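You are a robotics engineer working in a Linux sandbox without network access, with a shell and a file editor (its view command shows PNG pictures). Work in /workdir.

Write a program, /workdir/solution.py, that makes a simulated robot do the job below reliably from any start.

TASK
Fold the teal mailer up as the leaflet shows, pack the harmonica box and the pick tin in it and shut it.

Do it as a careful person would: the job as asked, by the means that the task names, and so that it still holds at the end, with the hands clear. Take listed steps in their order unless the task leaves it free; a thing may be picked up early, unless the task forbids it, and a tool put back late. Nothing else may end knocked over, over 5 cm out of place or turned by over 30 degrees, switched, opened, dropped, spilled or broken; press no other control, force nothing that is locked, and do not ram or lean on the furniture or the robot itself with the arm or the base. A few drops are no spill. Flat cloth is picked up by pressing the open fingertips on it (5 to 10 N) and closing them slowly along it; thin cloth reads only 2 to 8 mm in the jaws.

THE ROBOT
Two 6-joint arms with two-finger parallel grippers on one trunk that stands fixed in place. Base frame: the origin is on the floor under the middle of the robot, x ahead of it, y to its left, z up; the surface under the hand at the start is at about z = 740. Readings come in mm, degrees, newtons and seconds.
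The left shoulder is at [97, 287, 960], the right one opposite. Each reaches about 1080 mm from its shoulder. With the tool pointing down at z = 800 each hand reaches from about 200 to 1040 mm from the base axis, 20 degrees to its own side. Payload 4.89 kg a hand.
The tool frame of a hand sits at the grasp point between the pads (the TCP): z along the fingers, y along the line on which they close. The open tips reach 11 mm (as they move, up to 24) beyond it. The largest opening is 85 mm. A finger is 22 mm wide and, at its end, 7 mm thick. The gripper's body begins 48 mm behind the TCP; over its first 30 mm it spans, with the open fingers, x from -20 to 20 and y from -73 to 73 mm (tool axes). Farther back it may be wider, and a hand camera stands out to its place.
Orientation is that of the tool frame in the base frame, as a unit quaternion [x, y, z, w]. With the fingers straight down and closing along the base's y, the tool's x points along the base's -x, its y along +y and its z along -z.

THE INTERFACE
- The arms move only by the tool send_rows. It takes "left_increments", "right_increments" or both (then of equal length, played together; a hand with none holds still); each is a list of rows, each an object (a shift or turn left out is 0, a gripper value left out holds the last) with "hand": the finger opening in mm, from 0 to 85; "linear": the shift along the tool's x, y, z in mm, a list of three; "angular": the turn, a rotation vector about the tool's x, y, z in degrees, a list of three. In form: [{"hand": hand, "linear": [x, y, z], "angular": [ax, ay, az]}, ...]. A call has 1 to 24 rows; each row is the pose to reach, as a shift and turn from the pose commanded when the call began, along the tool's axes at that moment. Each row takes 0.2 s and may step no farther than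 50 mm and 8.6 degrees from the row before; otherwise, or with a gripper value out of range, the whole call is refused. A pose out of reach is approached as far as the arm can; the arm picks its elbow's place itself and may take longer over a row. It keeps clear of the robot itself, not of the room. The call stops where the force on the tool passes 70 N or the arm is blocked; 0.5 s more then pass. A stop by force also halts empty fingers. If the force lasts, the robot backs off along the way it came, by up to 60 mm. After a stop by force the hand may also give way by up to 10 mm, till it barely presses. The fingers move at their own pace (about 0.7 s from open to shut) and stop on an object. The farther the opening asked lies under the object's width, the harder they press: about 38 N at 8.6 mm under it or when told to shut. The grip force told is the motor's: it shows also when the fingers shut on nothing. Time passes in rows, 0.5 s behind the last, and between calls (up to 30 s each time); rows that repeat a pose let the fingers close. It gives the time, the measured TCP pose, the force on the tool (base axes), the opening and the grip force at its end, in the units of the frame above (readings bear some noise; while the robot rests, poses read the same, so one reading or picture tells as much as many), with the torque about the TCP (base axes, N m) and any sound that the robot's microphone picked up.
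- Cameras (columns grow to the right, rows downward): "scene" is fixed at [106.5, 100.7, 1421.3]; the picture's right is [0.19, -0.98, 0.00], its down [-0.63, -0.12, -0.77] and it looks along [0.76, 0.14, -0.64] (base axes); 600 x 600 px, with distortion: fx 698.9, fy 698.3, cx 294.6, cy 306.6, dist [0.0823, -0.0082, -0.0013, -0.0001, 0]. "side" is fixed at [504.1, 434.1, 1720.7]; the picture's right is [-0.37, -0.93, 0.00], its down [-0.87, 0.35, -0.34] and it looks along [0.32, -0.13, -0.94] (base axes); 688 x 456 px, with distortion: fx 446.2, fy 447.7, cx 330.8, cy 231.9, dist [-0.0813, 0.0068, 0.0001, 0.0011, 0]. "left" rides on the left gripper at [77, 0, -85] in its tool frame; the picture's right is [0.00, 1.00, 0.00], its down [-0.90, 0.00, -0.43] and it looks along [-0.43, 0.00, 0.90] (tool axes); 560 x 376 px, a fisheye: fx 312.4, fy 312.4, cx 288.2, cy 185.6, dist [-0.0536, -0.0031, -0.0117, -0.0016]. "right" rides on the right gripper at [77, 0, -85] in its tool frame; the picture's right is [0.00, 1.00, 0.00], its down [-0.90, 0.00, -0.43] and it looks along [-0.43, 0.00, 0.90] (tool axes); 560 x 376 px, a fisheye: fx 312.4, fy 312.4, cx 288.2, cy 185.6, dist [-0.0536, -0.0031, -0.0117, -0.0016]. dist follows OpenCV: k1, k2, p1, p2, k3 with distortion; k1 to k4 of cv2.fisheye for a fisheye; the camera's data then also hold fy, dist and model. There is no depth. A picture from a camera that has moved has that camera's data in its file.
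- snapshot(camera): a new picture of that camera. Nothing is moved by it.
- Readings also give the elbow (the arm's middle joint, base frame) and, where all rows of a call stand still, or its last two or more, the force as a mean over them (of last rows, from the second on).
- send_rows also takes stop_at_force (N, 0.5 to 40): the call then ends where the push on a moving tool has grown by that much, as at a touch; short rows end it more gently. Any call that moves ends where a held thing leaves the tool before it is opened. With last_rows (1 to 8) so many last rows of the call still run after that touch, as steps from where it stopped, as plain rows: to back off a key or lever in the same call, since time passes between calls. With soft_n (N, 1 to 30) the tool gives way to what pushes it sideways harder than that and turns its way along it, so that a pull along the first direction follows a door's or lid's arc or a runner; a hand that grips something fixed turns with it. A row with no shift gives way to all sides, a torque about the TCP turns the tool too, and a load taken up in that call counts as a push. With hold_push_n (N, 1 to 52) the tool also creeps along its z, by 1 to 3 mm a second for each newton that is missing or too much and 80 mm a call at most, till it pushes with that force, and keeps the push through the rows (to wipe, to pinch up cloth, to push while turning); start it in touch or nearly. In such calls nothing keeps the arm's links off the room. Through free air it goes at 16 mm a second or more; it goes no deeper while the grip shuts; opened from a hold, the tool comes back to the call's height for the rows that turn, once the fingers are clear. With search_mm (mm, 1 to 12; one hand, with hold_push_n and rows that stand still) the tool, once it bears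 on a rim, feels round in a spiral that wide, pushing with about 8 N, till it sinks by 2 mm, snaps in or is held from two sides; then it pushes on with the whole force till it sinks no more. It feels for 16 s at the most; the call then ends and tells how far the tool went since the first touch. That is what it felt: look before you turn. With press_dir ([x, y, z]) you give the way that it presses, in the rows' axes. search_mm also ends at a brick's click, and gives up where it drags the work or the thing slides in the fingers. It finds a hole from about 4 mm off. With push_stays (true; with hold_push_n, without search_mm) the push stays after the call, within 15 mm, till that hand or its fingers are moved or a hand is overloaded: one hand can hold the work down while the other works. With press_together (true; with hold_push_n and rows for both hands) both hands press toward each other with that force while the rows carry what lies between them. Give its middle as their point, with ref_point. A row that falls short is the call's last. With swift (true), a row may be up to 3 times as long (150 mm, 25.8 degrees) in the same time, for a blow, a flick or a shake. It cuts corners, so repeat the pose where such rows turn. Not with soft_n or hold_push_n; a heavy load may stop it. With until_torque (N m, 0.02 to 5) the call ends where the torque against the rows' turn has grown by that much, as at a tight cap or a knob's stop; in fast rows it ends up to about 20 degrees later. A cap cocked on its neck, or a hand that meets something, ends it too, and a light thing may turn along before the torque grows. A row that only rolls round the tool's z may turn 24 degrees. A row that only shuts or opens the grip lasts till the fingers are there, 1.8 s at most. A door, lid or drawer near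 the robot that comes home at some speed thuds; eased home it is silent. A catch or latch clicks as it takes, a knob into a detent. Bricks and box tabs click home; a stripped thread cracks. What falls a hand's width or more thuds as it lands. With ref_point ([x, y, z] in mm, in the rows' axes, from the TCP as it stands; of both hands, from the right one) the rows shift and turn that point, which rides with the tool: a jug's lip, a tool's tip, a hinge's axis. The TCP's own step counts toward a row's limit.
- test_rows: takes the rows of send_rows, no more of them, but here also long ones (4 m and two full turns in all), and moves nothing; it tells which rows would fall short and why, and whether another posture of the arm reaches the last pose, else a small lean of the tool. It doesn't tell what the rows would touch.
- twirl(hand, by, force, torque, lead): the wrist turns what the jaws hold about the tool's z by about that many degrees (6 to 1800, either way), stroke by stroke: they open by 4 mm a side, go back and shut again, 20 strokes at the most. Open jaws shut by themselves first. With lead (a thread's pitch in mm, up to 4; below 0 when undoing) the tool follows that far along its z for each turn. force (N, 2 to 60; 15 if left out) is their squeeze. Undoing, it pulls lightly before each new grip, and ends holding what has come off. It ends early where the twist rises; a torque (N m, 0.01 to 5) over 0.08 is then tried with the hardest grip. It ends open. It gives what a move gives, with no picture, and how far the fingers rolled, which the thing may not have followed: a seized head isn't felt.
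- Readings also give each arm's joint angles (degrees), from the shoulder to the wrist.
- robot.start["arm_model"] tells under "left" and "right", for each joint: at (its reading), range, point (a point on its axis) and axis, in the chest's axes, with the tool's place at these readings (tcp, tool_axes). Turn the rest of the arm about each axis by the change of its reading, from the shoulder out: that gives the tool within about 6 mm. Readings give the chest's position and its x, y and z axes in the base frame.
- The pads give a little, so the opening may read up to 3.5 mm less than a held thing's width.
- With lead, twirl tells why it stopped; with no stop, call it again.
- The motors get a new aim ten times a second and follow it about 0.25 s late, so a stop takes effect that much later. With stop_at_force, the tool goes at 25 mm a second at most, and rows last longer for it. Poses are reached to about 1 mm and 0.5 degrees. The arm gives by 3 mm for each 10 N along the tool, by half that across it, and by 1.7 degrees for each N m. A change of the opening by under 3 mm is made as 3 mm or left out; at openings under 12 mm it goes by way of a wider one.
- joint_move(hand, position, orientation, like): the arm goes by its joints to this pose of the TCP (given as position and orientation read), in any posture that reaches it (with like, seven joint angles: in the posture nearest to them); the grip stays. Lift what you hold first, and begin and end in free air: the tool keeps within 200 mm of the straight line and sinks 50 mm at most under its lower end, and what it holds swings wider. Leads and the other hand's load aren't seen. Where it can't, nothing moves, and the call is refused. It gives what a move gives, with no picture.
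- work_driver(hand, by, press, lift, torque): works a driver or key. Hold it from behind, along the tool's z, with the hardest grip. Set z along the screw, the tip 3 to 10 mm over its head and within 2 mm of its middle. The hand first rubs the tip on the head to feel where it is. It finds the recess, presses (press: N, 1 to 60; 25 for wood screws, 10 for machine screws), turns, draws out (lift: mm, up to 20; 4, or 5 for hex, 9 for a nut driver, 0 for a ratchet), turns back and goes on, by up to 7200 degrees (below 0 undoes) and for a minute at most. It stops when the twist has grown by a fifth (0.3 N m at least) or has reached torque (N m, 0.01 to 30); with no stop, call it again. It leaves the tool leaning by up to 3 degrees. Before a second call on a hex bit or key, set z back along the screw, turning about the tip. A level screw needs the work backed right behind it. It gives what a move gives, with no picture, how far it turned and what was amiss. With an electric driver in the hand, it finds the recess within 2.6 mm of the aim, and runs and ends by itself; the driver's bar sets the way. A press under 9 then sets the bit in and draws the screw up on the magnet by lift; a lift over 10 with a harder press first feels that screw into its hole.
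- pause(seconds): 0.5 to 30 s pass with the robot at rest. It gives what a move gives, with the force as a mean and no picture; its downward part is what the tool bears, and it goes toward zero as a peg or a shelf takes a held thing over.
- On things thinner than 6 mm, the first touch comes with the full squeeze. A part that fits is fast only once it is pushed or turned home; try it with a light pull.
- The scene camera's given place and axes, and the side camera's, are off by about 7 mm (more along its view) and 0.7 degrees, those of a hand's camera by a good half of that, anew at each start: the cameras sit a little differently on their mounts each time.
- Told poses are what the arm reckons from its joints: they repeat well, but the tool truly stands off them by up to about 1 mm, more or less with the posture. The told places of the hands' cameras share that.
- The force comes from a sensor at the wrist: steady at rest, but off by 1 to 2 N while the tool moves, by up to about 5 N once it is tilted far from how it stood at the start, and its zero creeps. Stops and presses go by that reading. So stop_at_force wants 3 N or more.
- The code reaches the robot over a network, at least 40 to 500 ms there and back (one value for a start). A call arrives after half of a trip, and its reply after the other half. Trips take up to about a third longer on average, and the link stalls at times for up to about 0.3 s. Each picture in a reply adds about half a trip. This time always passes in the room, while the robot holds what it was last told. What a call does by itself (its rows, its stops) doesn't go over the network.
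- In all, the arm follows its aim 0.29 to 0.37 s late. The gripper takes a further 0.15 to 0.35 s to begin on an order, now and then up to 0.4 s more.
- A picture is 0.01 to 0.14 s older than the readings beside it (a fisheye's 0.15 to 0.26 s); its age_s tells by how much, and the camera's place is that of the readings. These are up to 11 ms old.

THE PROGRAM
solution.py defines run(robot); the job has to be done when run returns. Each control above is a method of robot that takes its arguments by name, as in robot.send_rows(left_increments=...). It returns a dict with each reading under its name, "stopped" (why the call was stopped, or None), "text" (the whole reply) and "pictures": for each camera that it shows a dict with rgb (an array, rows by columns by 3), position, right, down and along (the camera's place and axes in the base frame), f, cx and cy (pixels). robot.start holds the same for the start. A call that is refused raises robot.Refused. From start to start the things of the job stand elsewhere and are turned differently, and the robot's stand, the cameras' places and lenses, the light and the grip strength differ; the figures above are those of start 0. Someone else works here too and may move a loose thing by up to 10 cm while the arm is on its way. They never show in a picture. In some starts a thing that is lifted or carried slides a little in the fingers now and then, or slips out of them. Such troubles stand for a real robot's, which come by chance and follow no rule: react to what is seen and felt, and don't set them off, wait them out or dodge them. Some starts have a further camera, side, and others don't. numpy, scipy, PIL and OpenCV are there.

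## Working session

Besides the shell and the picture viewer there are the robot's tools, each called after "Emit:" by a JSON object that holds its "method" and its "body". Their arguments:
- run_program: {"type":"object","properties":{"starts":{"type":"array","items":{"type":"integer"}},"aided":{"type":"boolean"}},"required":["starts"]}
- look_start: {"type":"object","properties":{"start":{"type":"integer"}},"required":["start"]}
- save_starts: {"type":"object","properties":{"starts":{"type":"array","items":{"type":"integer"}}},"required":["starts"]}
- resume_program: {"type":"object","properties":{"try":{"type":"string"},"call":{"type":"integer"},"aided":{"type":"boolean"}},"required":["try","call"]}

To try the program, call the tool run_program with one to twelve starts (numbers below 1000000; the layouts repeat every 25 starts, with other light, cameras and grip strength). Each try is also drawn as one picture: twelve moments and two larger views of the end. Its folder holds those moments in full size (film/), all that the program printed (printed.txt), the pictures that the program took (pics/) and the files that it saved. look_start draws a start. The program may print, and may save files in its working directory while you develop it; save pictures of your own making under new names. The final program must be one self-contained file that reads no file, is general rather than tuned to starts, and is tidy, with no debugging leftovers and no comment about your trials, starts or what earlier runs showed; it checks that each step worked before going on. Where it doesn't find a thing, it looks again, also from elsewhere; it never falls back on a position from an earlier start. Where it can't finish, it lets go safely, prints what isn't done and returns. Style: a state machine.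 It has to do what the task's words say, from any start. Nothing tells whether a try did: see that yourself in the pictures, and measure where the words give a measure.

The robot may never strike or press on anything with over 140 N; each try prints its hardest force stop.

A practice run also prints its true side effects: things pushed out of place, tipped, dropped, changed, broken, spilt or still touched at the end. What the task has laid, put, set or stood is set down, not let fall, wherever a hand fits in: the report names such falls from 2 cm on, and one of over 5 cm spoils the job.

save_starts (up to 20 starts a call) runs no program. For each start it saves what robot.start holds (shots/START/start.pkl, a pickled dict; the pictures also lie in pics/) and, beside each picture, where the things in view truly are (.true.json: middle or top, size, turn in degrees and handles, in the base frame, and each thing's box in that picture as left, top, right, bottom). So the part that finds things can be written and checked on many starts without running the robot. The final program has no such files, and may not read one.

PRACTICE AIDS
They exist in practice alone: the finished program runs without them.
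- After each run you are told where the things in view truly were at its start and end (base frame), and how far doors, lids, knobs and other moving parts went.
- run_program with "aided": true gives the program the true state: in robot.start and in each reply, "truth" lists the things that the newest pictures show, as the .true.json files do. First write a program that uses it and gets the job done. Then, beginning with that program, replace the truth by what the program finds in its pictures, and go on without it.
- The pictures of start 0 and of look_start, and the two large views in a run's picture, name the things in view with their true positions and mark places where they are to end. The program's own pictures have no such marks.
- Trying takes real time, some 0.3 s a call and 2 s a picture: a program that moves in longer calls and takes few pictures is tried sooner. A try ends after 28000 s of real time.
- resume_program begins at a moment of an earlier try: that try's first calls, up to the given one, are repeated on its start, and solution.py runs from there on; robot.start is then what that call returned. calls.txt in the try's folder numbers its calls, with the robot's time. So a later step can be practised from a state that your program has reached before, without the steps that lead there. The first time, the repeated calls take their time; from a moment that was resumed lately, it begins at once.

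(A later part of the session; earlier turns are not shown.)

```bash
        self.move({hand: [wing_hand(side, 160, 115, -28, 44), wing_hand(side, 116, 91, -28, 44)]
                   + [wing_hand(side, x, 91, ahead, 44) for x, ahead in WING_ROLL]}, {hand: 44})
        self.move({hand: [wing_hand(side, 47, 91, 5, 6)] * 4}, {hand: 0})
        if not 4.8 < self.arms.opening(hand) < 10:
            raise Setback(f"the {hand} wing is not in the pinch")

    def fold_wings(self):
        """Fold both wings flat and keep them so a while, that they stay square to the lid."""
        if self.holder is None:
            self.hold_at(1, SIDE_PLACE[-1])
            self.reach({"left": [wing_hand(-1, 170, 220, 30, 44, 40)]})
        self.roll_wing(-1)
        self.arms.set_fingers("right", 30)
        self.holder = None
        self.move({"right": [backed(self.held(90), 90), wing_hand(1, 170, 190, 50, 44, 45)]}, {"right": 44})
        self.roll_wing(1)
        self.arms.pause(4)
        for width, points in ((20, [(47, 91, 17)] * 2), (44, [(52, 95, 38)] * 4 + [(78, 99, 38), (140, 125, 38)])):
            self.move({hand: [wing_hand(side, *point, width) for point in points] for side, hand in SIDE_NAME.items()},
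                      dict.fromkeys(HANDS, width))
        self.move({hand: [wing_hand(side, 200, 220, 38, 44, 30)] for side, hand in SIDE_NAME.items()})
        self.folds.update({"left wing": 100.0, "right wing": 100.0})
        self.find_mailer()
        if min(self.folds["left wing"], self.folds["right wing"]) < 80:
            raise Setback("a wing stands too far out")
        self.to_do.remove("folding the mailer")
        return self.pack_tin

    def pack(self, item, hand, floor):
        """Carry the item in from its side, ahead of the lid, and set it down on the floor height."""
        side, lengthwise = (1, True) if hand == "right" else (-1, False)
        width = self.pick(item, hand, lengthwise)
        seen = self.box
        self.check_mailer()
        if distance(seen, self.box) > 25:
            raise Setback("the mailer has moved")
        rest = vec(0, -8, floor + item.height - 11.5)
        axes = pointing_down(90 if lengthwise else 0)

        def over(x, y, z, tilt):
            return tips_at(vec(x, y, z), rotation(X * tilt) @ axes, width)

        start = inverse(self.box) @ self.load
        self.move({hand: [raised(start, 18), over(side * 175, -32, 28, 0), over(side * 175, -32, 92, 14),
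                          over(0, -32, 92, 14), over(0, -8, rest[2] + 42, 14), over(0, -8, rest[2] + 18, 3)]
                   + [over(0, -8, rest[2] + 6, 0)] * 2}, speed=35)
        self.arms.lower(hand, 6 + floor)
        self.load = None
        self.arms.set_fingers(hand, width + 5)
        self.move({hand: [over(0, -8, rest[2] + 16, 0), over(0, -8, rest[2] + 42, 14)] + [over(0, -20, 150, 14)] * 3})
        item.state["z"] = floor
        if not self.see_item(item, self.look(hand), (self.box, 45, 30)):
            raise Setback(f"the {item.name} is not seen in the mailer")
        self.to_do.remove("packing the " + item.name)
        self.move({hand: [over(0, -50, CLEAR_HEIGHT, 14)]})

    def pack_tin(self):
        self.find_item(self.tin, "right")
        self.pack(self.tin, "right", CARD)
        return self.fetch_harmonica

    def fetch_harmonica(self):
        """Slide the harmonica box to where the left hand can come straight down on it."""
        item = self.harmonica
        self.find_item(item, "left")
        for _ in range(3):
            out = from_shoulder("left", item.pose()[:3, 3])
            if np.linalg.norm(out) < 850:
                return self.pack_harmonica

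            def press():
                axes = pointing_down(math.degrees(math.atan2(out[1], out[0])), 36)
                return touching(apply(item.pose(), (0, 0, item.height)) + 4 * unit(out), axes, -Z)

            self.approach(item, "left", press)
            way = apply(self.table, HARMONICA_PLACE) - item.pose()[:3, 3]
            self.drag({"left": press()}, [shift(*way)], 3)
            self.arms.move({"left": [backed(raised(self.arms.aim["left"], 60), 40)] * 3})
            self.find_item(item, "left")
        raise Setback("the harmonica box stays out of reach")

    def pack_harmonica(self):
        self.hover({"right": apply(self.box, (0, 0, CLEAR_HEIGHT + 15)) + vec(30, -180, 0)})
        self.pack(self.harmonica, "left", CARD + self.tin.height)
        return self.shut_lid

    def shut_lid(self):
        """Swing the lid over, bend the tuck flap in behind the front wall and press it home."""
        self.find_mailer({"lid": range(-40, 90, 8)})
        start = self.folds["lid"] - 12
        entry = lid_span(start, 80, -25)
        self.reach({"right": [box_anchor(130), box_anchor(70)], "left": [backed(entry, 70)]},
                   {"right": 56, "left": 80})
        self.move({"right": [box_anchor(54.5)] * 2, "left": [entry]}, speed=25)
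        self.move({"left": [lid_span(lid, 80, -30) for lid in steps(start, 42, 10) + [42]]})
        self.move({"left": [lid_span(42, 54, -32)] * 2}, {"left": 54})
        for tuck in (75, 97, 117):
            width, tilt = span_for(41, tuck)
            self.move({"left": [lid_span(41, width, tilt)] * 2}, {"left": width})
        self.move({"left": [lid_span(lid, width, span_for(lid, 117)[1]) for lid in (46, 50, 55, 60, 64, 64)]})
        self.move({"left": [lid_span(65, 52, 20)] * 2}, {"left": 52})
        home = lid_span(95, 52, 0)
        self.move({"left": [lid_span(lid, 52, tilt) for lid, tilt in ((68, 10), (73, 3), (79, 0), (85, 0), (90, 0))]
                   + [home] * 3 + [raised(home, 40)]})
        self.move({"right": [box_anchor(100)]})
        self.folds.update(lid=90.0, tuck=90.0)
        self.loose = {}
        self.find_mailer({"lid": range(40, 91, 5), "tuck": (60, 75, 90)})
        if self.folds["lid"] < 84:
            raise Setback("the lid has sprung open")
        self.to_do.remove("shutting the lid")
        return None


def run(robot):
    Job(robot).run()
E
cat > ../dev/shim.py <<'E'


# ===== dev shim =====
import pickle, sys, base64, traceback, time
np.set_printoptions(precision=1, suppress=True, linewidth=200)
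RESUME = None
STOP_AT = None
_TN = {'front': 'front wall', 'back': 'back wall', 'lid': 'lid', 'tuck': 'tuck flap'}
for _s in ('left', 'right'):
    _TN.update({_s + ' front ear': _s + ' front ear', _s + ' back ear': _s + ' back ear', _s + ' wing': _s + ' lid wing',
                _s + ' outer': _s + ' outer wall', _s + ' top': _s + ' wall top', _s + ' inner': _s + ' inner wall'})
def _ab(k): return ''.join(w[0] for w in k.split()) if ' ' in k else k[0]
def _log(*a): open('log.txt', 'a').write(' '.join(str(x) for x in a) + '\n')
class _Robot:
    def __init__(s, r):
        s.r = r; s.start = r.start; s.Refused = r.Refused; s.n = 0; s.truth = {}; s.fresh = {}; s.job = None; s.see(r.start); s.pics = []
    def see(s, r):
        t = r.get('truth')
        if isinstance(t, dict): t = t.get('things')
        if t: s.fresh = {x['name']: x for x in t}; s.truth.update(s.fresh)
        s.clock = r.get('clock')
    def where(s):
        fs = [f for f in traceback.extract_stack() if f.name in Job.__dict__ and f.name not in ('run', 'move', 'reach', 'look') and f.lineno < _SHIM_LINE and f.lineno > _JOB_LINE]
        return '>'.join('%s:%d' % (f.name, f.lineno - _JOB_LINE) for f in fs[-2:])
    def line(s, r):
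        B = s.job.box; R = B[:3, :3].T; m = s.truth.get('teal mailer'); t = ''
        if m: t = 'box%s y%.0f t%s ' % (apply(inverse(B), m['centre']).round(), wrap(m['yaw'] - yaw_of(B)), m['tilt'])
        ang = ' '.join('%s=%.0f' % (_ab(k), s.fresh['teal mailer ' + n]['now']) for k, n in _TN.items() if 'teal mailer ' + n in s.fresh and abs(s.fresh['teal mailer ' + n]['now']) > 2.5)
        _log('%d t%.0f %s %sL%s R%s w%.1f/%.1f %s %s %s' % (s.n, r['clock'], s.where(), t, (R @ r['left_force']).round(), (R @ r['right_force']).round(), r['left_opening'], r['right_opening'], ang, r.get('heard') or '', (r.get('stopped') or '')[:60]))
    def call(s, name, **kw):
        r = getattr(s.r, name)(**kw); s.n += 1; s.see(r)
        if name != 'snapshot': s.line(r)
        else: s.pics.append('%03d_%s' % (s.n, kw['camera']))
        return r
    def send_rows(s, **kw): return s.call('send_rows', **kw)
    def snapshot(s, **kw): return s.call('snapshot', **kw)
    def pause(s, **kw): return s.call('pause', **kw)
def _pack(j):
    return dict(mounts=dict(j.mounts), table=j.table, things=[dict(t.state) for t in (j.mailer, j.tin, j.harmonica)], aim=dict(j.arms.aim), holds=dict(j.arms.holds),
                rest={k: v for k, v in j.__dict__.items() if k not in ('robot', 'arms', 'mounts', 'table', 'mailer', 'tin', 'harmonica') and not callable(v)})
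def _wrap_state(name):
    f = getattr(Job, name)
    def g(j):
        R = j.robot; _log('== %s side %d call %d' % (name, j.side, R.n))
        pickle.dump((name, _pack(j)), open('state_%03d.pkl' % R.n, 'wb'))
        if STOP_AT == name or STOP_AT == (name, j.side): return None
        try: return f(j)
        except Setback as e: _log('!! SETBACK', e); raise
    g.__name__ = name; setattr(Job, name, g)
def _wrap_see():
    f, fi = Job.see_mailer, Job.see_item
    def g(j, views, folds=None, *a, **k):
        R = j.robot; before = dict(j.folds); t0 = time.process_time(); ok = f(j, views, folds, *a, **k); dt = time.process_time() - t0
        open('sees.pkl', 'ab').write(pickle.dumps((R.pics[-len(views):], 'mailer', before, folds, dict(j.folds), dict(j.mounts), dict(R.truth), R.where())))
        m = R.truth.get('teal mailer'); e = ''
        if m: e = 'err%s y%.1f' % (apply(inverse(j.box), m['centre'])[:2], wrap(m['yaw'] - j.folds['yaw']))
        _log('  see', R.where(), ok, '%.2f' % agreement(j.mailer, views), e, 'moved %.1f' % math.hypot(before['x'] - j.folds['x'], before['y'] - j.folds['y']),
             ' '.join('%s=%.0f/%s' % (_ab(k), j.folds[k], round(R.truth.get('teal mailer ' + _TN[k], {}).get('now', -999))) for k in folds or ()), '%.1fs' % dt)
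        return ok
    def gi(j, it, views, *a, **k):
        R = j.robot; before = dict(it.state); ok = fi(j, it, views, *a, **k); m = R.truth.get(it.name); e = ''
        open('sees.pkl', 'ab').write(pickle.dumps((R.pics[-len(views):], it.name, before, a, dict(it.state), dict(j.mounts), dict(R.truth), R.where())))
        if m: e = 'err%s y%.1f t%s' % (apply(inverse(it.pose()), m['centre']), wrap(m['yaw'] - it.state['yaw'], 180), m['tilt'])
        _log('  see', it.name, ok, ['%.2f' % agreement(it, [v]) for v in views], e)
        return ok
    Job.see_mailer, Job.see_item = g, gi
def run(robot):
    R = _Robot(robot); _wrap_see()
    for name in _STATES: _wrap_state(name)
    j = R.job = Job(R)
    if RESUME:
        R.n, (name, d) = RESUME[0], pickle.loads(base64.b64decode(RESUME[1]))
        j.mounts.update(d['mounts']); j.table = d['table']; j.arms.aim = d['aim']; j.arms.holds = d['holds']; j.__dict__.update(d['rest'])
        for t, s in zip((j.mailer, j.tin, j.harmonica), d['things']): t.state = s
        j.survey = getattr(j, name)
    j.run()
    print('t=%.0f' % R.clock, ' '.join('%s=%.0f' % (_ab(k), R.truth['teal mailer ' + n]['now']) for k, n in _TN.items() if 'teal mailer ' + n in R.truth))
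E
cat > ../dev/build.py <<'E'
"""build.py final | dev [stop=STATE] [resume=runs/NNN_startS:CALL]"""
import sys,glob,re,base64,os
parts=[open(f).read() for f in sorted(glob.glob('/workdir/src/*.py'))]
src=''.join(parts)
def dev(args):
    job=parts[-1]; states=re.findall(r'    def (\w+)\(self\):',job[job.index('# ---- states'):])
    s=src+open('/workdir/dev/shim.py').read()+'\n_STATES=%r\n_JOB_LINE=%d\n_SHIM_LINE=%d\n'%(states,''.join(parts[:-1]).count('\n'),src.count('\n'))
    for a in args:
        k,v=a.split('=')
        if k=='stop': s+='STOP_AT=%r\n'%(v if ',' not in v else (v.split(',')[0],int(v.split(',')[1])),)
        if k=='resume':
            d,c=v.split(':'); s+='RESUME=(%d,%r)\n'%(int(c),base64.b64encode(open('/workdir/%s/state_%03d.pkl'%(d,int(c)),'rb').read()))
    return s
if __name__=='__main__':
    s=src if sys.argv[1]=='final' else dev(sys.argv[2:]); compile(s,'solution.py','exec'); open('/workdir/solution.py','w').write(s); print(sys.argv[1],s.count('\n'),'lines')
E
cd ..; python3 dev/build.py dev; grep -ho '"name": "teal mailer[^"]*"' shots/*/pics/*.true.json | sort | uniq -c | sort -rn | awk '{$1="";print}' | tr '\n' ';'
```

```text
dev 1331 lines
 "name": "teal mailer"; "name": "teal mailer inside"; "name": "teal mailer right inner wall"; "name": "teal mailer right front ear"; "name": "teal mailer right wall top"; "name": "teal mailer right outer wall"; "name": "teal mailer right lid wing"; "name": "teal mailer right back ear"; "name": "teal mailer front wall"; "name": "teal mailer tuck flap"; "name": "teal mailer left front ear"; "name": "teal mailer lid"; "name": "teal mailer left inner wall"; "name": "teal mailer left wall top"; "name": "teal mailer left outer wall"; "name": "teal mailer left lid wing"; "name": "teal mailer left back ear";
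```

```bash
cd /workdir; ls; wc -l src/* dev/*.py
```

```text
dev
pics
runs
shots
solution.py
src
start0
tmp
    84 src/a_geometry.py
   122 src/b_things.py
   221 src/c_vision.py
   161 src/d_arms.py
    99 src/e_poses.py
   563 src/f_job.py
    15 dev/build.py
    29 dev/chk.py
    25 dev/e1.py
    32 dev/e2.py
    16 dev/e3.py
    54 dev/e4.py
   158 dev/lib0.py
    28 dev/mock.py
   110 dev/model.py
    77 dev/shim.py
    29 dev/vt.py
    83 dev/x1.py
    61 dev/x10.py
    31 dev/x2.py
    32 dev/x3.py
    62 dev/x4.py
    66 dev/x5.py
    66 dev/x6.py
    19 dev/x7.py
    80 dev/x8.py
    62 dev/x9.py
  2385 total
```

```bash
cd /workdir; cat src/a_geometry.py src/b_things.py src/c_vision.py
```

```text
import math

import cv2
import numpy as np
from scipy.spatial.transform import Rotation

# ---------------------------------------------------------------- geometry
# Lengths are in mm, angles in degrees; a pose is a 4 x 4 matrix.

X, Y, Z = np.eye(3)
ORIGIN = np.zeros(3)
TABLE_Z = 740.0
TABLE_YAW = -135.0


def vec(*values):
    return np.array(values, float)


def unit(v):
    return np.asarray(v, float) / np.linalg.norm(v)


def cos_sin(angle):
    return math.cos(math.radians(angle)), math.sin(math.radians(angle))


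def wrap(angle, period=360):
    return (angle + period / 2) % period - period / 2


def steps(start, end, size):
    """Evenly spaced values after start, up to and including end."""
    return list(np.linspace(start, end, max(1, math.ceil(abs(end - start) / size)) + 1)[1:])


def rotation(turn):
    return cv2.Rodrigues(np.radians(np.asarray(turn, float)))[0]


def turn_of(pose):
    return np.degrees(Rotation.from_matrix(pose[:3, :3]).as_rotvec())


def yaw_of(pose):
    return math.degrees(math.atan2(pose[1, 0], pose[0, 0]))


def frame(axes, point):
    pose = np.eye(4)
    pose[:3, :3], pose[:3, 3] = axes, point
    return pose


def shift(*point):
    return frame(np.eye(3), point)


def about(point, axis, angle):
    axes = rotation(unit(axis) * angle)
    return frame(axes, point - axes @ point)


def planar(x, y, yaw, z=0.0):
    return frame(rotation(Z * yaw), (x, y, z))


def inverse(pose):
    return frame(pose[:3, :3].T, -pose[:3, :3].T @ pose[:3, 3])


def apply(pose, points):
    return np.asarray(points, float) @ pose[:3, :3].T + pose[:3, 3]


def blend(a, b, part):
    axes = a[:3, :3] @ rotation(part * turn_of(inverse(a) @ b))
    return frame(axes, a[:3, 3] * (1 - part) + b[:3, 3] * part)


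def distance(a, b):
    return float(np.linalg.norm(a[:3, 3] - b[:3, 3]))


# ---------------------------------------------------------------- the things
# The mailer's frame sits under the middle of its floor: y runs toward the lid and x to the
# right. A side is +1 (right) or -1 (left). A fold's angle is 0 where the card is flat.

CARD = 3.0
HALF_LENGTH, HALF_WIDTH = 83.1, 45.5
EAR_X, WING_X, LID_Y, TUCK_Y = 80.0, 71.4, 106.4, 194.0
SIDE_NAME = {1: "right", -1: "left"}


def rectangle(x0, x1, y0, y1):
    return [(x0, y0), (x1, y0), (x1, y1), (x0, y1)]


def mailer_panels():
    """Each panel's parent, a point on its crease, the crease's axis and its flat outline."""
    tuck = [(66.8, TUCK_Y), (66.8, 231), (60.5, 244), (48, 249.3)]
    ear = [(EAR_X, 48), (116, 48), (120.6, 54), (120.6, 88.7), (97, 102.7), (EAR_X, 104.4)]
    wing = [(WING_X, 108.7), (87, 113.7), (97, 118.5), (109, 129), (118, 140),
            (123, 149), (123, 169.2), (WING_X, 187.7)]
    panels = {
        "floor": (None, None, None, rectangle(-HALF_LENGTH, HALF_LENGTH, -HALF_WIDTH, HALF_WIDTH)),
        "front": ("floor", (0, -HALF_WIDTH), -X, rectangle(-EAR_X, EAR_X, -105.5, -HALF_WIDTH)),
        "back": ("floor", (0, HALF_WIDTH), X, rectangle(-EAR_X, EAR_X, HALF_WIDTH, LID_Y)),
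        "lid": ("back", (0, LID_Y), X, rectangle(-WING_X, WING_X, LID_Y, TUCK_Y)),
        "tuck": ("lid", (0, TUCK_Y), X, tuck + [(-x, y) for x, y in tuck[::-1]]),
    }
    for side, name in SIDE_NAME.items():
        for part, parent, outline in (
                ("front ear", "front", [(x, -y) for x, y in ear]),
                ("back ear", "back", ear),
                ("wing", "lid", wing),
                ("outer", "floor", rectangle(HALF_LENGTH, 144.3, -46.5, 46.5)),
                ("top", name + " outer", rectangle(144.3, 151.1, -42.5, 42.5)),
                ("inner", name + " top", [(151.1, -42.5), (209.7, -39.5), (209.7, 39.5), (151.1, 42.5)])):
            outline = [(side * x, y) for x, y in outline]
            panels[f"{name} {part}"] = (parent, (outline[0][0], 0), -side * Y, outline)
    return panels


PANELS = mailer_panels()


def crease(panel, angle):
    """The motion of a panel against its parent when it is folded by the angle."""
    _, point, axis, _ = PANELS[panel]
    return about(vec(*point, CARD / 2), axis, angle)


def ring(outline, z, spacing):
    """Points along a closed outline, and the same points moved a little along it."""
    points, ahead = [], []
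    for a, b in zip(outline, outline[1:] + outline[:1]):
        a, b = vec(*a, z), vec(*b, z)
        count = max(1, round(np.linalg.norm(b - a) / spacing))
        points += [a + (b - a) * (k + 0.5) / count for k in range(count)]
        ahead += [point + unit(b - a) for point in points[-count:]]
    return np.array([points, ahead])


class Thing:
    """A coloured thing on the table, with what is believed of its place in `state`."""

    def __init__(self, name, colour):
        self.name, self.colour = name, colour
        self.state = {"x": 0.0, "y": 0.0, "yaw": 0.0}

    def pose(self, state=None):
        state = state or self.state
        return planar(state["x"], state["y"], state["yaw"], TABLE_Z + state.get("z", 0.0))

    def put(self, pose):
        self.state.update(x=pose[0, 3], y=pose[1, 3], yaw=yaw_of(pose))


class Mailer(Thing):
    """The card as a tree of panels; the state also holds the angle of each fold."""

    period = 360

    def __init__(self):
        super().__init__("mailer", "teal")
        self.state.update({panel: 0.0 for panel in PANELS if panel != "floor"})
        self.faces = {(panel, z): (np.array([(x, y, z) for x, y in data[3]]), ring(data[3], z, 5))
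                      for panel, data in PANELS.items() for z in (0.0, CARD)}

    def frames(self, state):
        frames = {"floor": self.pose(state)}
        for panel, (parent, *_) in PANELS.items():
            if parent:
                frames[panel] = frames[parent] @ crease(panel, state[panel])
        return frames

    def parts(self, frames, eye):
        """The faces turned to the eye: each one's frame name, corners and outline points."""
        for panel, pose in frames.items():
            upper = (eye - pose[:3, 3]) @ pose[:3, 2] > CARD / 2
            yield (panel, *self.faces[panel, CARD if upper else 0.0])


class Item(Thing):
    """A small block. Of one with dull sides, only the top counts as coloured."""

    period = 180

    def __init__(self, name, colour, size, corner, bright_sides):
        super().__init__(name, colour)
        self.length, self.width, self.height = size
        x, y = self.length / 2, self.width / 2
        half = [(x, corner - y), (x, y - corner), (x - corner, y), (corner - x, y)]
        outline = half + [(-a, -b) for a, b in half]
        levels = (0.0, self.height) if bright_sides else (self.height,)
        self.corners = np.array([(a, b, z) for a, b in outline for z in levels])
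        self.outline = np.concatenate([ring(outline, z, 3) for z in levels], axis=1)

    def frames(self, state):
        return {"body": self.pose(state)}

    def parts(self, frames, eye):
        yield "body", self.corners, self.outline


# ---------------------------------------------------------------- vision

CAMERAS = ("scene", "left", "right")
MOUNT_SPREAD = {"scene": (10, 1.0), "left": (5, 0.5), "right": (5, 0.5)}
PLACE_SPREAD = {"x": 10.0, "y": 10.0, "yaw": 5.0}
ITEM_HUES = {"yellow": (6, 30), "red": (-55, -14)}


def sample(image, pixels):
    """Bilinear samples of an image at a table of pixel places; 0 outside it."""
    pixels = pixels.astype(np.float32)
    return cv2.remap(image, pixels[..., 0], pixels[..., 1], cv2.INTER_LINEAR)


class View:
    """A picture with its lens, and its colours sorted against the colour of the wood."""

    def __init__(self, camera, picture, mounts):
        self.camera, self.lens, self.mounts = camera, picture, mounts
        self.told = frame(np.column_stack([picture[k] for k in ("right", "down", "along")]),
                          picture["position"])
        self.rgb = cv2.GaussianBlur(np.asarray(picture["rgb"], np.float32), (0, 0), 0.7) + 1
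        hue, saturation, value = cv2.split(cv2.cvtColor(self.rgb / 256, cv2.COLOR_RGB2HSV))
        red, green, blue = cv2.split(self.rgb)
        warm = (hue > 15) & (hue < 50) & (saturation > 0.15) & (value > 0.1)
        warm = warm if warm.any() else value > 0
        tint = wrap(hue - np.median(hue[warm]))
        lit = (saturation > 0.14) & (value > 0.25 * np.median(value[warm]))
        self.masks = {colour: lit & (tint > low) & (tint < high)
                      for colour, (low, high) in ITEM_HUES.items()}
        self.masks["teal"] = (hue > 135) & (hue < 190) & (saturation > 0.25) & (value > 0.05)
        self.wood = (lit & (tint > -14) & (tint < 6) & (saturation > 0.5 * np.median(saturation[warm]))
                     & (value > 0.35 * np.median(value[warm])))
        # These measures are 0 on wood, lit or shaded, and rise with the colour's share of a pixel.
        ratio = np.median((green - blue)[warm]) / max(np.median((red - green)[warm]), 1.0)
        yellow = green - blue - ratio * (red - green)
        self.measures = {"teal": green - np.median((green / red)[warm]) * red,
                         "yellow": yellow, "red": -yellow}

    def pose(self, mounts=None):
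        error = [(mounts or self.mounts)[self.camera, k] for k in range(6)]
        return self.told @ frame(rotation(error[3:]), error[:3])

    def project(self, points, mounts=None):
        x, y, z = np.moveaxis(apply(inverse(self.pose(mounts)), points), -1, 0)
        lens, k = self.lens, self.lens.get("dist", np.zeros(5))
        if lens.get("model") == "fisheye":
            radius = np.hypot(x, y) + 1e-9
            off_axis = np.arctan2(radius, z)
            seen, t = off_axis < 1.05, np.minimum(off_axis, 1.2)
            scale = t * (1 + t**2 * (k[0] + t**2 * (k[1] + t**2 * (k[2] + t**2 * k[3])))) / radius
            u, v = x * scale, y * scale
        else:
            a, b = np.clip(x / np.maximum(z, 1), -1, 1), np.clip(y / np.maximum(z, 1), -1, 1)
            r2 = a * a + b * b
            seen, scale = r2 < 1, 1 + r2 * (k[0] + r2 * (k[1] + r2 * k[4]))
            u = a * scale + 2 * k[2] * a * b + k[3] * (r2 + 2 * a * a)
            v = b * scale + 2 * k[3] * a * b + k[2] * (r2 + 2 * b * b)
        push = np.where(seen, 1.0, 1.5)
        return np.stack([lens["f"] * u * push + lens["cx"],
                         lens.get("fy", lens["f"]) * v * push + lens["cy"]], -1)

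    def ground(self, colour):
        """What shows where a thing of this colour is not, as opposed to what may hide it."""
        return self.wood if colour == "teal" else self.wood | self.masks["teal"]

    def evidence(self, colour):
        return self.masks[colour].astype(np.float32) - self.ground(colour)

    def silhouette(self, thing, state):
        mask, frames = np.zeros(self.wood.shape, np.uint8), thing.frames(state)
        for name, corners, outline in thing.parts(frames, self.pose()[:3, 3]):
            pixels = self.project(apply(frames[name], np.vstack([corners, outline[0]])))
            cv2.fillConvexPoly(mask, cv2.convexHull(np.int32(pixels * 8)), 1, shift=3)
        return mask

    def tally(self, thing, state):
        """Pixels that bear the state out, and pixels that speak against it."""
        inside = self.silhouette(thing, state)
        own = self.masks[thing.colour]
        near = cv2.dilate(inside, np.ones((25, 25), np.uint8)) > cv2.dilate(inside, None)
        core = cv2.erode(inside, None) > 0
        return vec((own & core).sum(), (self.ground(thing.colour) & core).sum() + (own & near).sum())

    def edges(self, thing, state, reach):
        """Points on the thing's silhouette, with the colour edge found across each of them."""
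        frames, covered = thing.frames(state), self.silhouette(thing, state).astype(np.float32)
        own, ground = np.float32(self.masks[thing.colour]), np.float32(self.ground(thing.colour))
        offsets = np.arange(-reach - 4, reach + 4.1, 0.5)
        for name, _, outline in thing.parts(frames, self.pose()[:3, 3]):
            pixels, ahead = self.project(apply(frames[name], outline))
            normals = (ahead - pixels)[:, ::-1] * (1, -1)
            normals /= np.linalg.norm(normals, axis=1, keepdims=True) + 1e-9
            normals *= np.sign(((pixels - pixels.mean(0)) * normals).sum(1))[:, None]
            lines = pixels[:, None] + offsets[:, None] * normals[:, None]
            free = sample(covered, lines[:, len(offsets) // 2 + 3:][:, :7]).max(1) < 0.5
            level = sample(self.measures[thing.colour], lines)
            fall = level[:, 6:-10] - level[:, 10:-6]
            fall *= (sample(own, lines)[:, 2:-14] > 0.5) & (sample(ground, lines)[:, 16:] > 0.5)
            best = fall.argmax(1)
            good = free & (fall.max(1) > 0.2 * np.abs(level).max(1)) & (fall.max(1) > 2)
            weight = np.where(np.abs(np.arange(fall.shape[1]) - best[:, None]) <= 3,
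                              np.maximum(fall - 0.5 * fall.max(1, keepdims=True), 0), 0)[good]
            if good.any():
                found = weight @ offsets[8:-8] / weight.sum(1)
                yield name, outline[0][good], pixels[good] + found[:, None] * normals[good], normals[good]


def agreement(thing, views, state=None):
    """The share of the telling pixels that bear the state out."""
    pro, contra = sum(view.tally(thing, state or thing.state) for view in views)
    return pro / (pro + contra + 30)


def refine(thing, views, spread, reaches=(9, 5, 3), mounts=()):
    """Fit the state's entries named in spread, and the named cameras' mounts, to the edges.

    Returns the number of edge points that fit and the uncertainty left in each entry.
    """
    spread = dict(spread)
    spread.update({(camera, k): MOUNT_SPREAD[camera][k // 3] for camera in mounts for k in range(6)})
    known = {**views[0].mounts, **thing.state}
    keys, sigma = list(spread), vec(*spread.values())
    prior = vec(*[known[key] for key in keys])
    change, centre = np.zeros(len(keys)), np.where([key in views[0].mounts for key in keys], -prior / sigma, 0)

    def values(change):
        return {**known, **dict(zip(keys, prior + change * sigma))}

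    def misses(change):
        state = values(change)
        frames = thing.frames(state)
        return np.concatenate([((view.project(np.vstack([apply(frames[name], points)
                                                         for name, points, *_ in parts]), state)
                                 - targets) * normals).sum(1) for view, parts, targets, normals in matches])

    for reach in reaches:
        matches = []
        for view in views:
            parts = list(view.edges(thing, thing.state, reach))
            if parts:
                matches.append((view, parts, *(np.vstack([part[k] for part in parts]) for k in (2, 3))))
        if not matches:
            return 0, spread
        miss = misses(change)
        slope = np.column_stack([(misses(change + 0.01 * row) - miss) / 0.01 for row in np.eye(len(keys))])
        step = np.zeros(len(keys))
        for width in np.geomspace(reach, reach / 4, 5):
            weight = 0.3 / (1 + ((miss + slope @ step) / width) ** 2) ** 2
            normal = slope.T @ (weight[:, None] * slope) + np.eye(len(keys))
            step = -np.linalg.solve(normal, slope.T @ (weight * miss) + change - centre)
        change = change + step
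        for key, value in zip(keys, prior + change * sigma):
            (views[0].mounts if key in views[0].mounts else thing.state)[key] = value
    doubt = np.sqrt(np.diag(np.linalg.inv(normal))) * sigma
    return int((np.abs(miss + slope @ step) < 1.5).sum()), dict(zip(keys, doubt))


def scan(thing, views, fold, angles):
    """Set a fold to the angle that the pictures favour; in doubt it stays as believed."""
    def merit(angle):
        pro, contra = sum(view.tally(thing, {**thing.state, fold: angle}) for view in views)
        return pro - contra

    believed = merit(thing.state[fold]) + 40
    merits = [merit(angle) for angle in angles]
    if max(merits) > believed:
        thing.state[fold] = float(angles[int(np.argmax(merits))])


def search(thing, views, area, yaws, height, cell):
    """Move the thing to where its silhouette best covers its colour.

    area is a pose on the table with the half sizes of the patch in which its origin may lie.
    """
    centre, *half = area
    margin = int((270 if isinstance(thing, Mailer) else 90) / cell)
    xs, ys = (np.arange(-int(h / cell) - margin, int(h / cell) + margin + 1) * cell for h in half)
    grid = np.stack(np.broadcast_arrays(xs[None], ys[:, None], height), -1)
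    maps = [sample(view.evidence(thing.colour), view.project(apply(centre, grid))) for view in views]
    origin, best = apply(inverse(centre), thing.pose()[:3, 3]), (-np.inf,)
    for yaw in yaws:
        frames, score = thing.frames({**thing.state, "yaw": yaw}), 0
        for view, evidence in zip(views, maps):
            eye = apply(inverse(centre), view.pose()[:3, 3])
            stamp = np.zeros((2 * margin + 1,) * 2, np.float32)
            for name, corners, _ in thing.parts(frames, view.pose()[:3, 3]):
                rays = apply(inverse(centre) @ frames[name], corners) - eye
                cast = eye + rays * (height - eye[2]) / np.minimum(rays[:, 2:], -1) - origin
                cv2.fillConvexPoly(stamp, cv2.convexHull(np.int32(cast[:, :2] / cell + margin + 0.5)), 1)
            score = score + cv2.matchTemplate(evidence, stamp, cv2.TM_CCORR)
        _, top, _, (column, row) = cv2.minMaxLoc(score)
        best = max(best, (top, yaw, xs[column + margin], ys[row + margin]))
    x, y, _ = apply(centre, (*best[2:], 0))
    thing.state.update(x=x, y=y, yaw=best[1])


def find_table_edge(views):
    """The near edge is the step in brightness that all views put on one line of the table's plane.

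    Returns a frame on that edge, with y into the table, and how far it stands out from other lines.
    """
    along, across = np.arange(-1100.0, -300.0, 4), np.arange(0.0, 400.0)
    grid = np.stack(np.broadcast_arrays(along[None] + 700, across[:, None], 0), -1)
    poses = [planar(0, 0, TABLE_YAW, TABLE_Z) @ planar(-700, 0, turn) for turn in range(-4, 5)]
    scores = np.zeros((len(poses), len(across) - 10))
    for view in views:
        light = np.log(view.rgb[..., 1])
        for pose, score in zip(poses, scores):
            pixels = view.project(apply(pose, grid))
            level, wood = sample(light, pixels), sample(view.wood.astype(np.float32), pixels)
            teal = sample(view.masks["teal"].astype(np.float32), pixels)
            usable = (wood[10:] > 0.9) & (level[:-10] > 0) & (teal[:-10] + teal[5:-5] == 0)
            step = np.clip(level[7:-3] - level[3:-7], -0.25, 0.25) * usable
            strength = np.abs(step.reshape(len(step), -1, 10).sum(2)).sum(1) / (usable.sum(1) + 20)
            score += np.log(strength + 0.02) / len(views)
    turn, row = np.unravel_index(scores.argmax(), scores.shape)
    rivals = scores[turn][np.abs(np.arange(scores.shape[1]) - row) > 25]
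    return poses[turn] @ shift(700, across[row + 5], 0), scores.max() - rivals.max()
```

```bash
cd /workdir; cat src/d_arms.py src/e_poses.py
```

```text
# ---------------------------------------------------------------- the arms

HANDS = ("left", "right")
SHOULDER = {"left": vec(60, 420, 0), "right": vec(60, -420, 0)}
CLEAR_HEIGHT = 240.0
FORCE_LIMIT = 45.0


class Setback(Exception):
    """A step did not go as planned."""


def tip_reach(width):
    """How far the fingertips stand beyond the TCP at this opening."""
    return math.sqrt(57.5**2 - (width / 2 - 5.7) ** 2) - 32.8


def tool_axes(z, x):
    z = unit(z)
    x = unit(x - z * (z @ x))
    return np.column_stack([x, np.cross(z, x), z])


def pointing_down(heading, lean=0.0):
    """Tool axes with the camera facing the heading and the fingers leaning that way."""
    return rotation(Z * heading) @ rotation(-Y * lean) @ tool_axes(-Z, -X)


def tips_at(point, axes, width=0.0, offset=(0, 0)):
    return frame(axes, point - axes @ vec(*offset, tip_reach(width)))


def touching(point, axes, push, width=0.0):
    """The pose in which the fingertips' leading corner, for this push, lies at the point."""
    lead = np.clip(8 * axes.T @ unit(push), -1, 1)
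    return tips_at(point, axes, width, (11 * lead[0], (7 + width / 2) * lead[1]))


def backed(pose, length):
    return pose @ shift(0, 0, -length)


def raised(pose, height):
    return shift(0, 0, height) @ pose


def from_shoulder(hand, point):
    return vec(*point[:2], 0) - SHOULDER[hand]


def within_reach(hand, point, radius):
    out = from_shoulder(hand, point)
    return point - unit(out) * max(0.0, np.linalg.norm(out) - radius)


class Arms:
    """Plays paths of poses (base frame) and watches over forces and what the hands hold."""

    def __init__(self, robot):
        self.robot, self.reading = robot, dict(robot.start)
        self.aim = {hand: self.pose(hand) for hand in HANDS}
        self.holds = {}
        self.clicked = False

    def pose(self, hand):
        return frame(Rotation.from_quat(self.reading[hand + "_orientation"]).as_matrix(),
                     self.reading[hand + "_position"])

    def opening(self, hand):
        return self.reading[hand + "_opening"]

    def force(self, hand):
        return vec(*self.reading[hand + "_force"])

    def take(self, reply):
        self.reading.update(reply)
        self.clicked |= "click" in str(reply.get("heard", ""))
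        return reply

    def rows(self, paths, speed):
        """Cut the paths into rows, so that the hands pass their waypoints together."""
        length = max(len(path) for path in paths.values())
        here, rows = {hand: self.aim[hand] for hand in paths}, []
        for k in range(length):
            there = {hand: path[min(k, len(path) - 1)] for hand, path in paths.items()}
            count = math.ceil(max(max(distance(here[hand], there[hand]) / speed, 1e-3,
                                      np.linalg.norm(turn_of(inverse(here[hand]) @ there[hand])) / 8.2)
                                  for hand in paths))
            rows += [{hand: blend(here[hand], there[hand], part) for hand in paths}
                     for part in steps(0, 1, 1.0001 / count)]
            here = there
        return rows

    def send(self, rows, grip, **options):
        increments = {}
        for hand in rows[0]:
            moves = [inverse(self.aim[hand]) @ row[hand] for row in rows]
            opening = {"hand": float(grip[hand])} if hand in grip else {}
            increments[hand + "_increments"] = [
                {"linear": move[:3, 3].tolist(), "angular": turn_of(move).tolist(), **opening}
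                for move in moves]
        try:
            reply = self.take(self.robot.send_rows(**increments, **options))
        except self.robot.Refused as refusal:
            raise Setback(f"a move was refused ({refusal})") from refusal
        trouble = reply["stopped"] or next((key for key in reply if "out of reach" in key), None)
        self.aim.update({hand: self.pose(hand) if trouble else pose for hand, pose in rows[-1].items()})
        return trouble

    def move(self, paths, grip=None, speed=45.0):
        """speed is in mm a row; grip gives openings that are asked for as the move begins."""
        grip, rows, restarts = grip or {}, self.rows(paths, speed), 0
        while rows:
            batch, rows = rows[:24], rows[24:]
            trouble = self.send(batch, grip)
            self.check()
            if trouble:
                restarts += 1
                if "left the tool" not in trouble or restarts > 3:
                    raise Setback(f"a move ended early ({trouble})")
                # Fingers that lift off a surface end the call as a lost load does.
                gaps = [sum(distance(row[hand], self.aim[hand]) for hand in row) for row in batch]
                rest = batch[int(np.argmin(gaps)):] + rows
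                rows = self.rows({hand: [row[hand] for row in rest] for hand in paths}, speed)

    def check(self):
        for hand in HANDS:
            if hand in self.holds and self.opening(hand) < self.holds[hand]:
                del self.holds[hand]
                raise Setback(f"the {hand} hand has lost its hold")
            if np.linalg.norm(self.force(hand)) > FORCE_LIMIT:
                raise Setback(f"the {hand} hand has met something")

    def set_fingers(self, hand, width):
        self.holds.pop(hand, None)
        self.move({hand: [self.aim[hand]]}, {hand: width})

    def grasp(self, hand, width, least, most):
        """Close the fingers; from now on the opening has to stay over least."""
        self.set_fingers(hand, width)
        if not least < self.opening(hand) < most:
            raise Setback(f"the {hand} hand's grip reads {self.opening(hand):.1f} mm")
        self.holds[hand] = least

    def lower(self, hand, depth):
        """Sink slowly until what the hand holds bears on something."""
        self.send(self.rows({hand: [raised(self.aim[hand], -depth)]}, 2.0)[:24], {}, stop_at_force=4)
        self.check()

    def travel(self, goals, grip=None, height=CLEAR_HEIGHT, then=None):
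        """Go up, across at a clear height and down to the goals, then along further paths."""
        def lifted(pose):
            return raised(pose, max(0.0, TABLE_Z + height + 24 - pose[2, 3]))

        self.move({hand: [lifted(self.aim[hand]), lifted(goal), goal] + (then or {}).get(hand, [])
                   for hand, goal in goals.items()}, grip)

    def pause(self, seconds):
        self.take(self.robot.pause(seconds=seconds))


# ---------------------------------------------------------------- hand poses, in the mailer's frame

WING_ROLL = ((116, -10), (117, -2), (115, 10), (109, 23), (98, 32), (86, 37), (75, 38), (64, 36),
             (54, 30), (47, 23))
INNER_ROLL = ((66, 97, 30), (57, 92, 25), (50, 84, 19), (45, 76, 12), (42, 66, 6), (42, 55, 3),
              (44, 44, 0), (48, 34, 0), (50, 24, 0))
SIDE_SWEEP = ((40, 112, 50), (50, 110, 50), (60, 108, 50), (70, 105, 45), (80, 100, 40), (92, 98, 35))
LID_LEAN = -25.0


def leaning_in(side, lean):
    """Tool axes of a hand that reaches in from its side, with its camera to the front."""
    co, si = cos_sin(lean)
    return tool_axes((-side * si, 0, -co), -Y)


def front_pinch(side):
    """A pinch on the front wall, in the wall's own frame. It leaves room for the other hand."""
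    x, lean = (32, 27) if side > 0 else (38, 30)
    co, si = cos_sin(lean)
    return tips_at(vec(side * x, -80, CARD / 2), tool_axes((-side * si, co, 0), X), CARD)


def back_anchor(height):
    """A fingertip that pins the flat back wall down, clear of the floor as that swings up."""
    return touching(vec(45, 76, CARD + height), tool_axes((-0.75, -0.7, -1), -Z), -Z)


def ear_push(side, wall, wall_angle, angle):
    """A fingertip behind the wall's ear when that is folded by the angle."""
    slant = max(0.0, 90 - wall_angle)
    up = np.interp(slant, (0, 50), (27, 41)) + HALF_WIDTH
    out = np.interp(angle, (60, 85, 125, 150), (30, 24, 24, 28))
    ear = crease(wall, wall_angle) @ crease(f"{SIDE_NAME[side]} {wall} ear", angle)
    point = apply(ear, (side * (EAR_X + out), up if wall == "back" else -up, 0))
    return touching(point, rotation(-X * 0.35 * slant) @ leaning_in(side, 58), ear[:3, 2])


def side_scoop(side, x, z):
    return touching(vec(side * x, -15, z), leaning_in(side, 50), -Z)


def side_push(side, angle, out, lean):
    """A fingertip under the side flap when its outer wall is folded by the angle."""
    wall = crease(SIDE_NAME[side] + " outer", angle)
    return touching(apply(wall, (side * (HALF_LENGTH + out), -15, 0)), leaning_in(side, lean), wall[:3, 2])


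def inner_finger(side, x, z, width, lean=0.0):
    """The hand astride a side wall, with the pad of its inner finger at x and z."""
    return tips_at(vec(side * x, -5, z), leaning_in(side, lean), width, (0, side * width / 2))


def wall_top_press(side, z):
    return touching(vec(side * 79, -8, z), tool_axes((-0.2 * side, 0.25, -1), -Y), -Z)


def lid_push(angle, x=45.0):
    """The right fingertip behind the tuck flap, with the back wall and the lid at the angle."""
    back = crease("back", angle)
    return touching(apply(back, (x, 218, -1)), tool_axes((-0.76, -0.5, -0.42), -Y), back[:3, 2])


def lid_frame(lid):
    return crease("back", 90) @ crease("lid", lid)


def tuck_pinch(lid, tuck):
    return lid_frame(lid) @ crease("tuck", tuck) @ tips_at(vec(-30, 232, CARD / 2), tool_axes(-Y, -X), CARD)


def wing_hand(side, x, z, ahead, width, lean=60.0):
    """The hand astride the lid's side edge, with its front pad so far ahead of the lid."""
    co, si = cos_sin(lean)
    axes = tool_axes((-side * si, 0, -co), vec(side, 0, -1))
    return (about(vec(0, HALF_WIDTH, 62.4), X, LID_LEAN)
            @ tips_at(vec(side * x, HALF_WIDTH - ahead + width / 2, z), axes, width))


def box_anchor(z):
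    """Both right fingertips on top of the right wall."""
    return tips_at(vec(87, 0, z), tool_axes((-0.34, 0, -0.94), X), 56)


def lid_span(lid, width, tilt):
    """One finger behind the lid and the other ahead of the tuck flap."""
    co, si = cos_sin(tilt)
    span = vec(0, -co, -si)
    point = apply(lid_frame(lid), (0, LID_Y + 60, 0)) + span * width / 2
    return tips_at(point, tool_axes(np.cross(X, span), -X), width)


def span_for(lid, tuck):
    """The width and tilt at which the fingers hold the tuck flap at this angle."""
    span = (apply(lid_frame(lid) @ crease("tuck", tuck), (0, TUCK_Y + 33, 0))
            - apply(lid_frame(lid), (0, LID_Y + 60, 0)))
    return float(np.linalg.norm(span)), math.degrees(math.atan2(-span[2], -span[1]))
```

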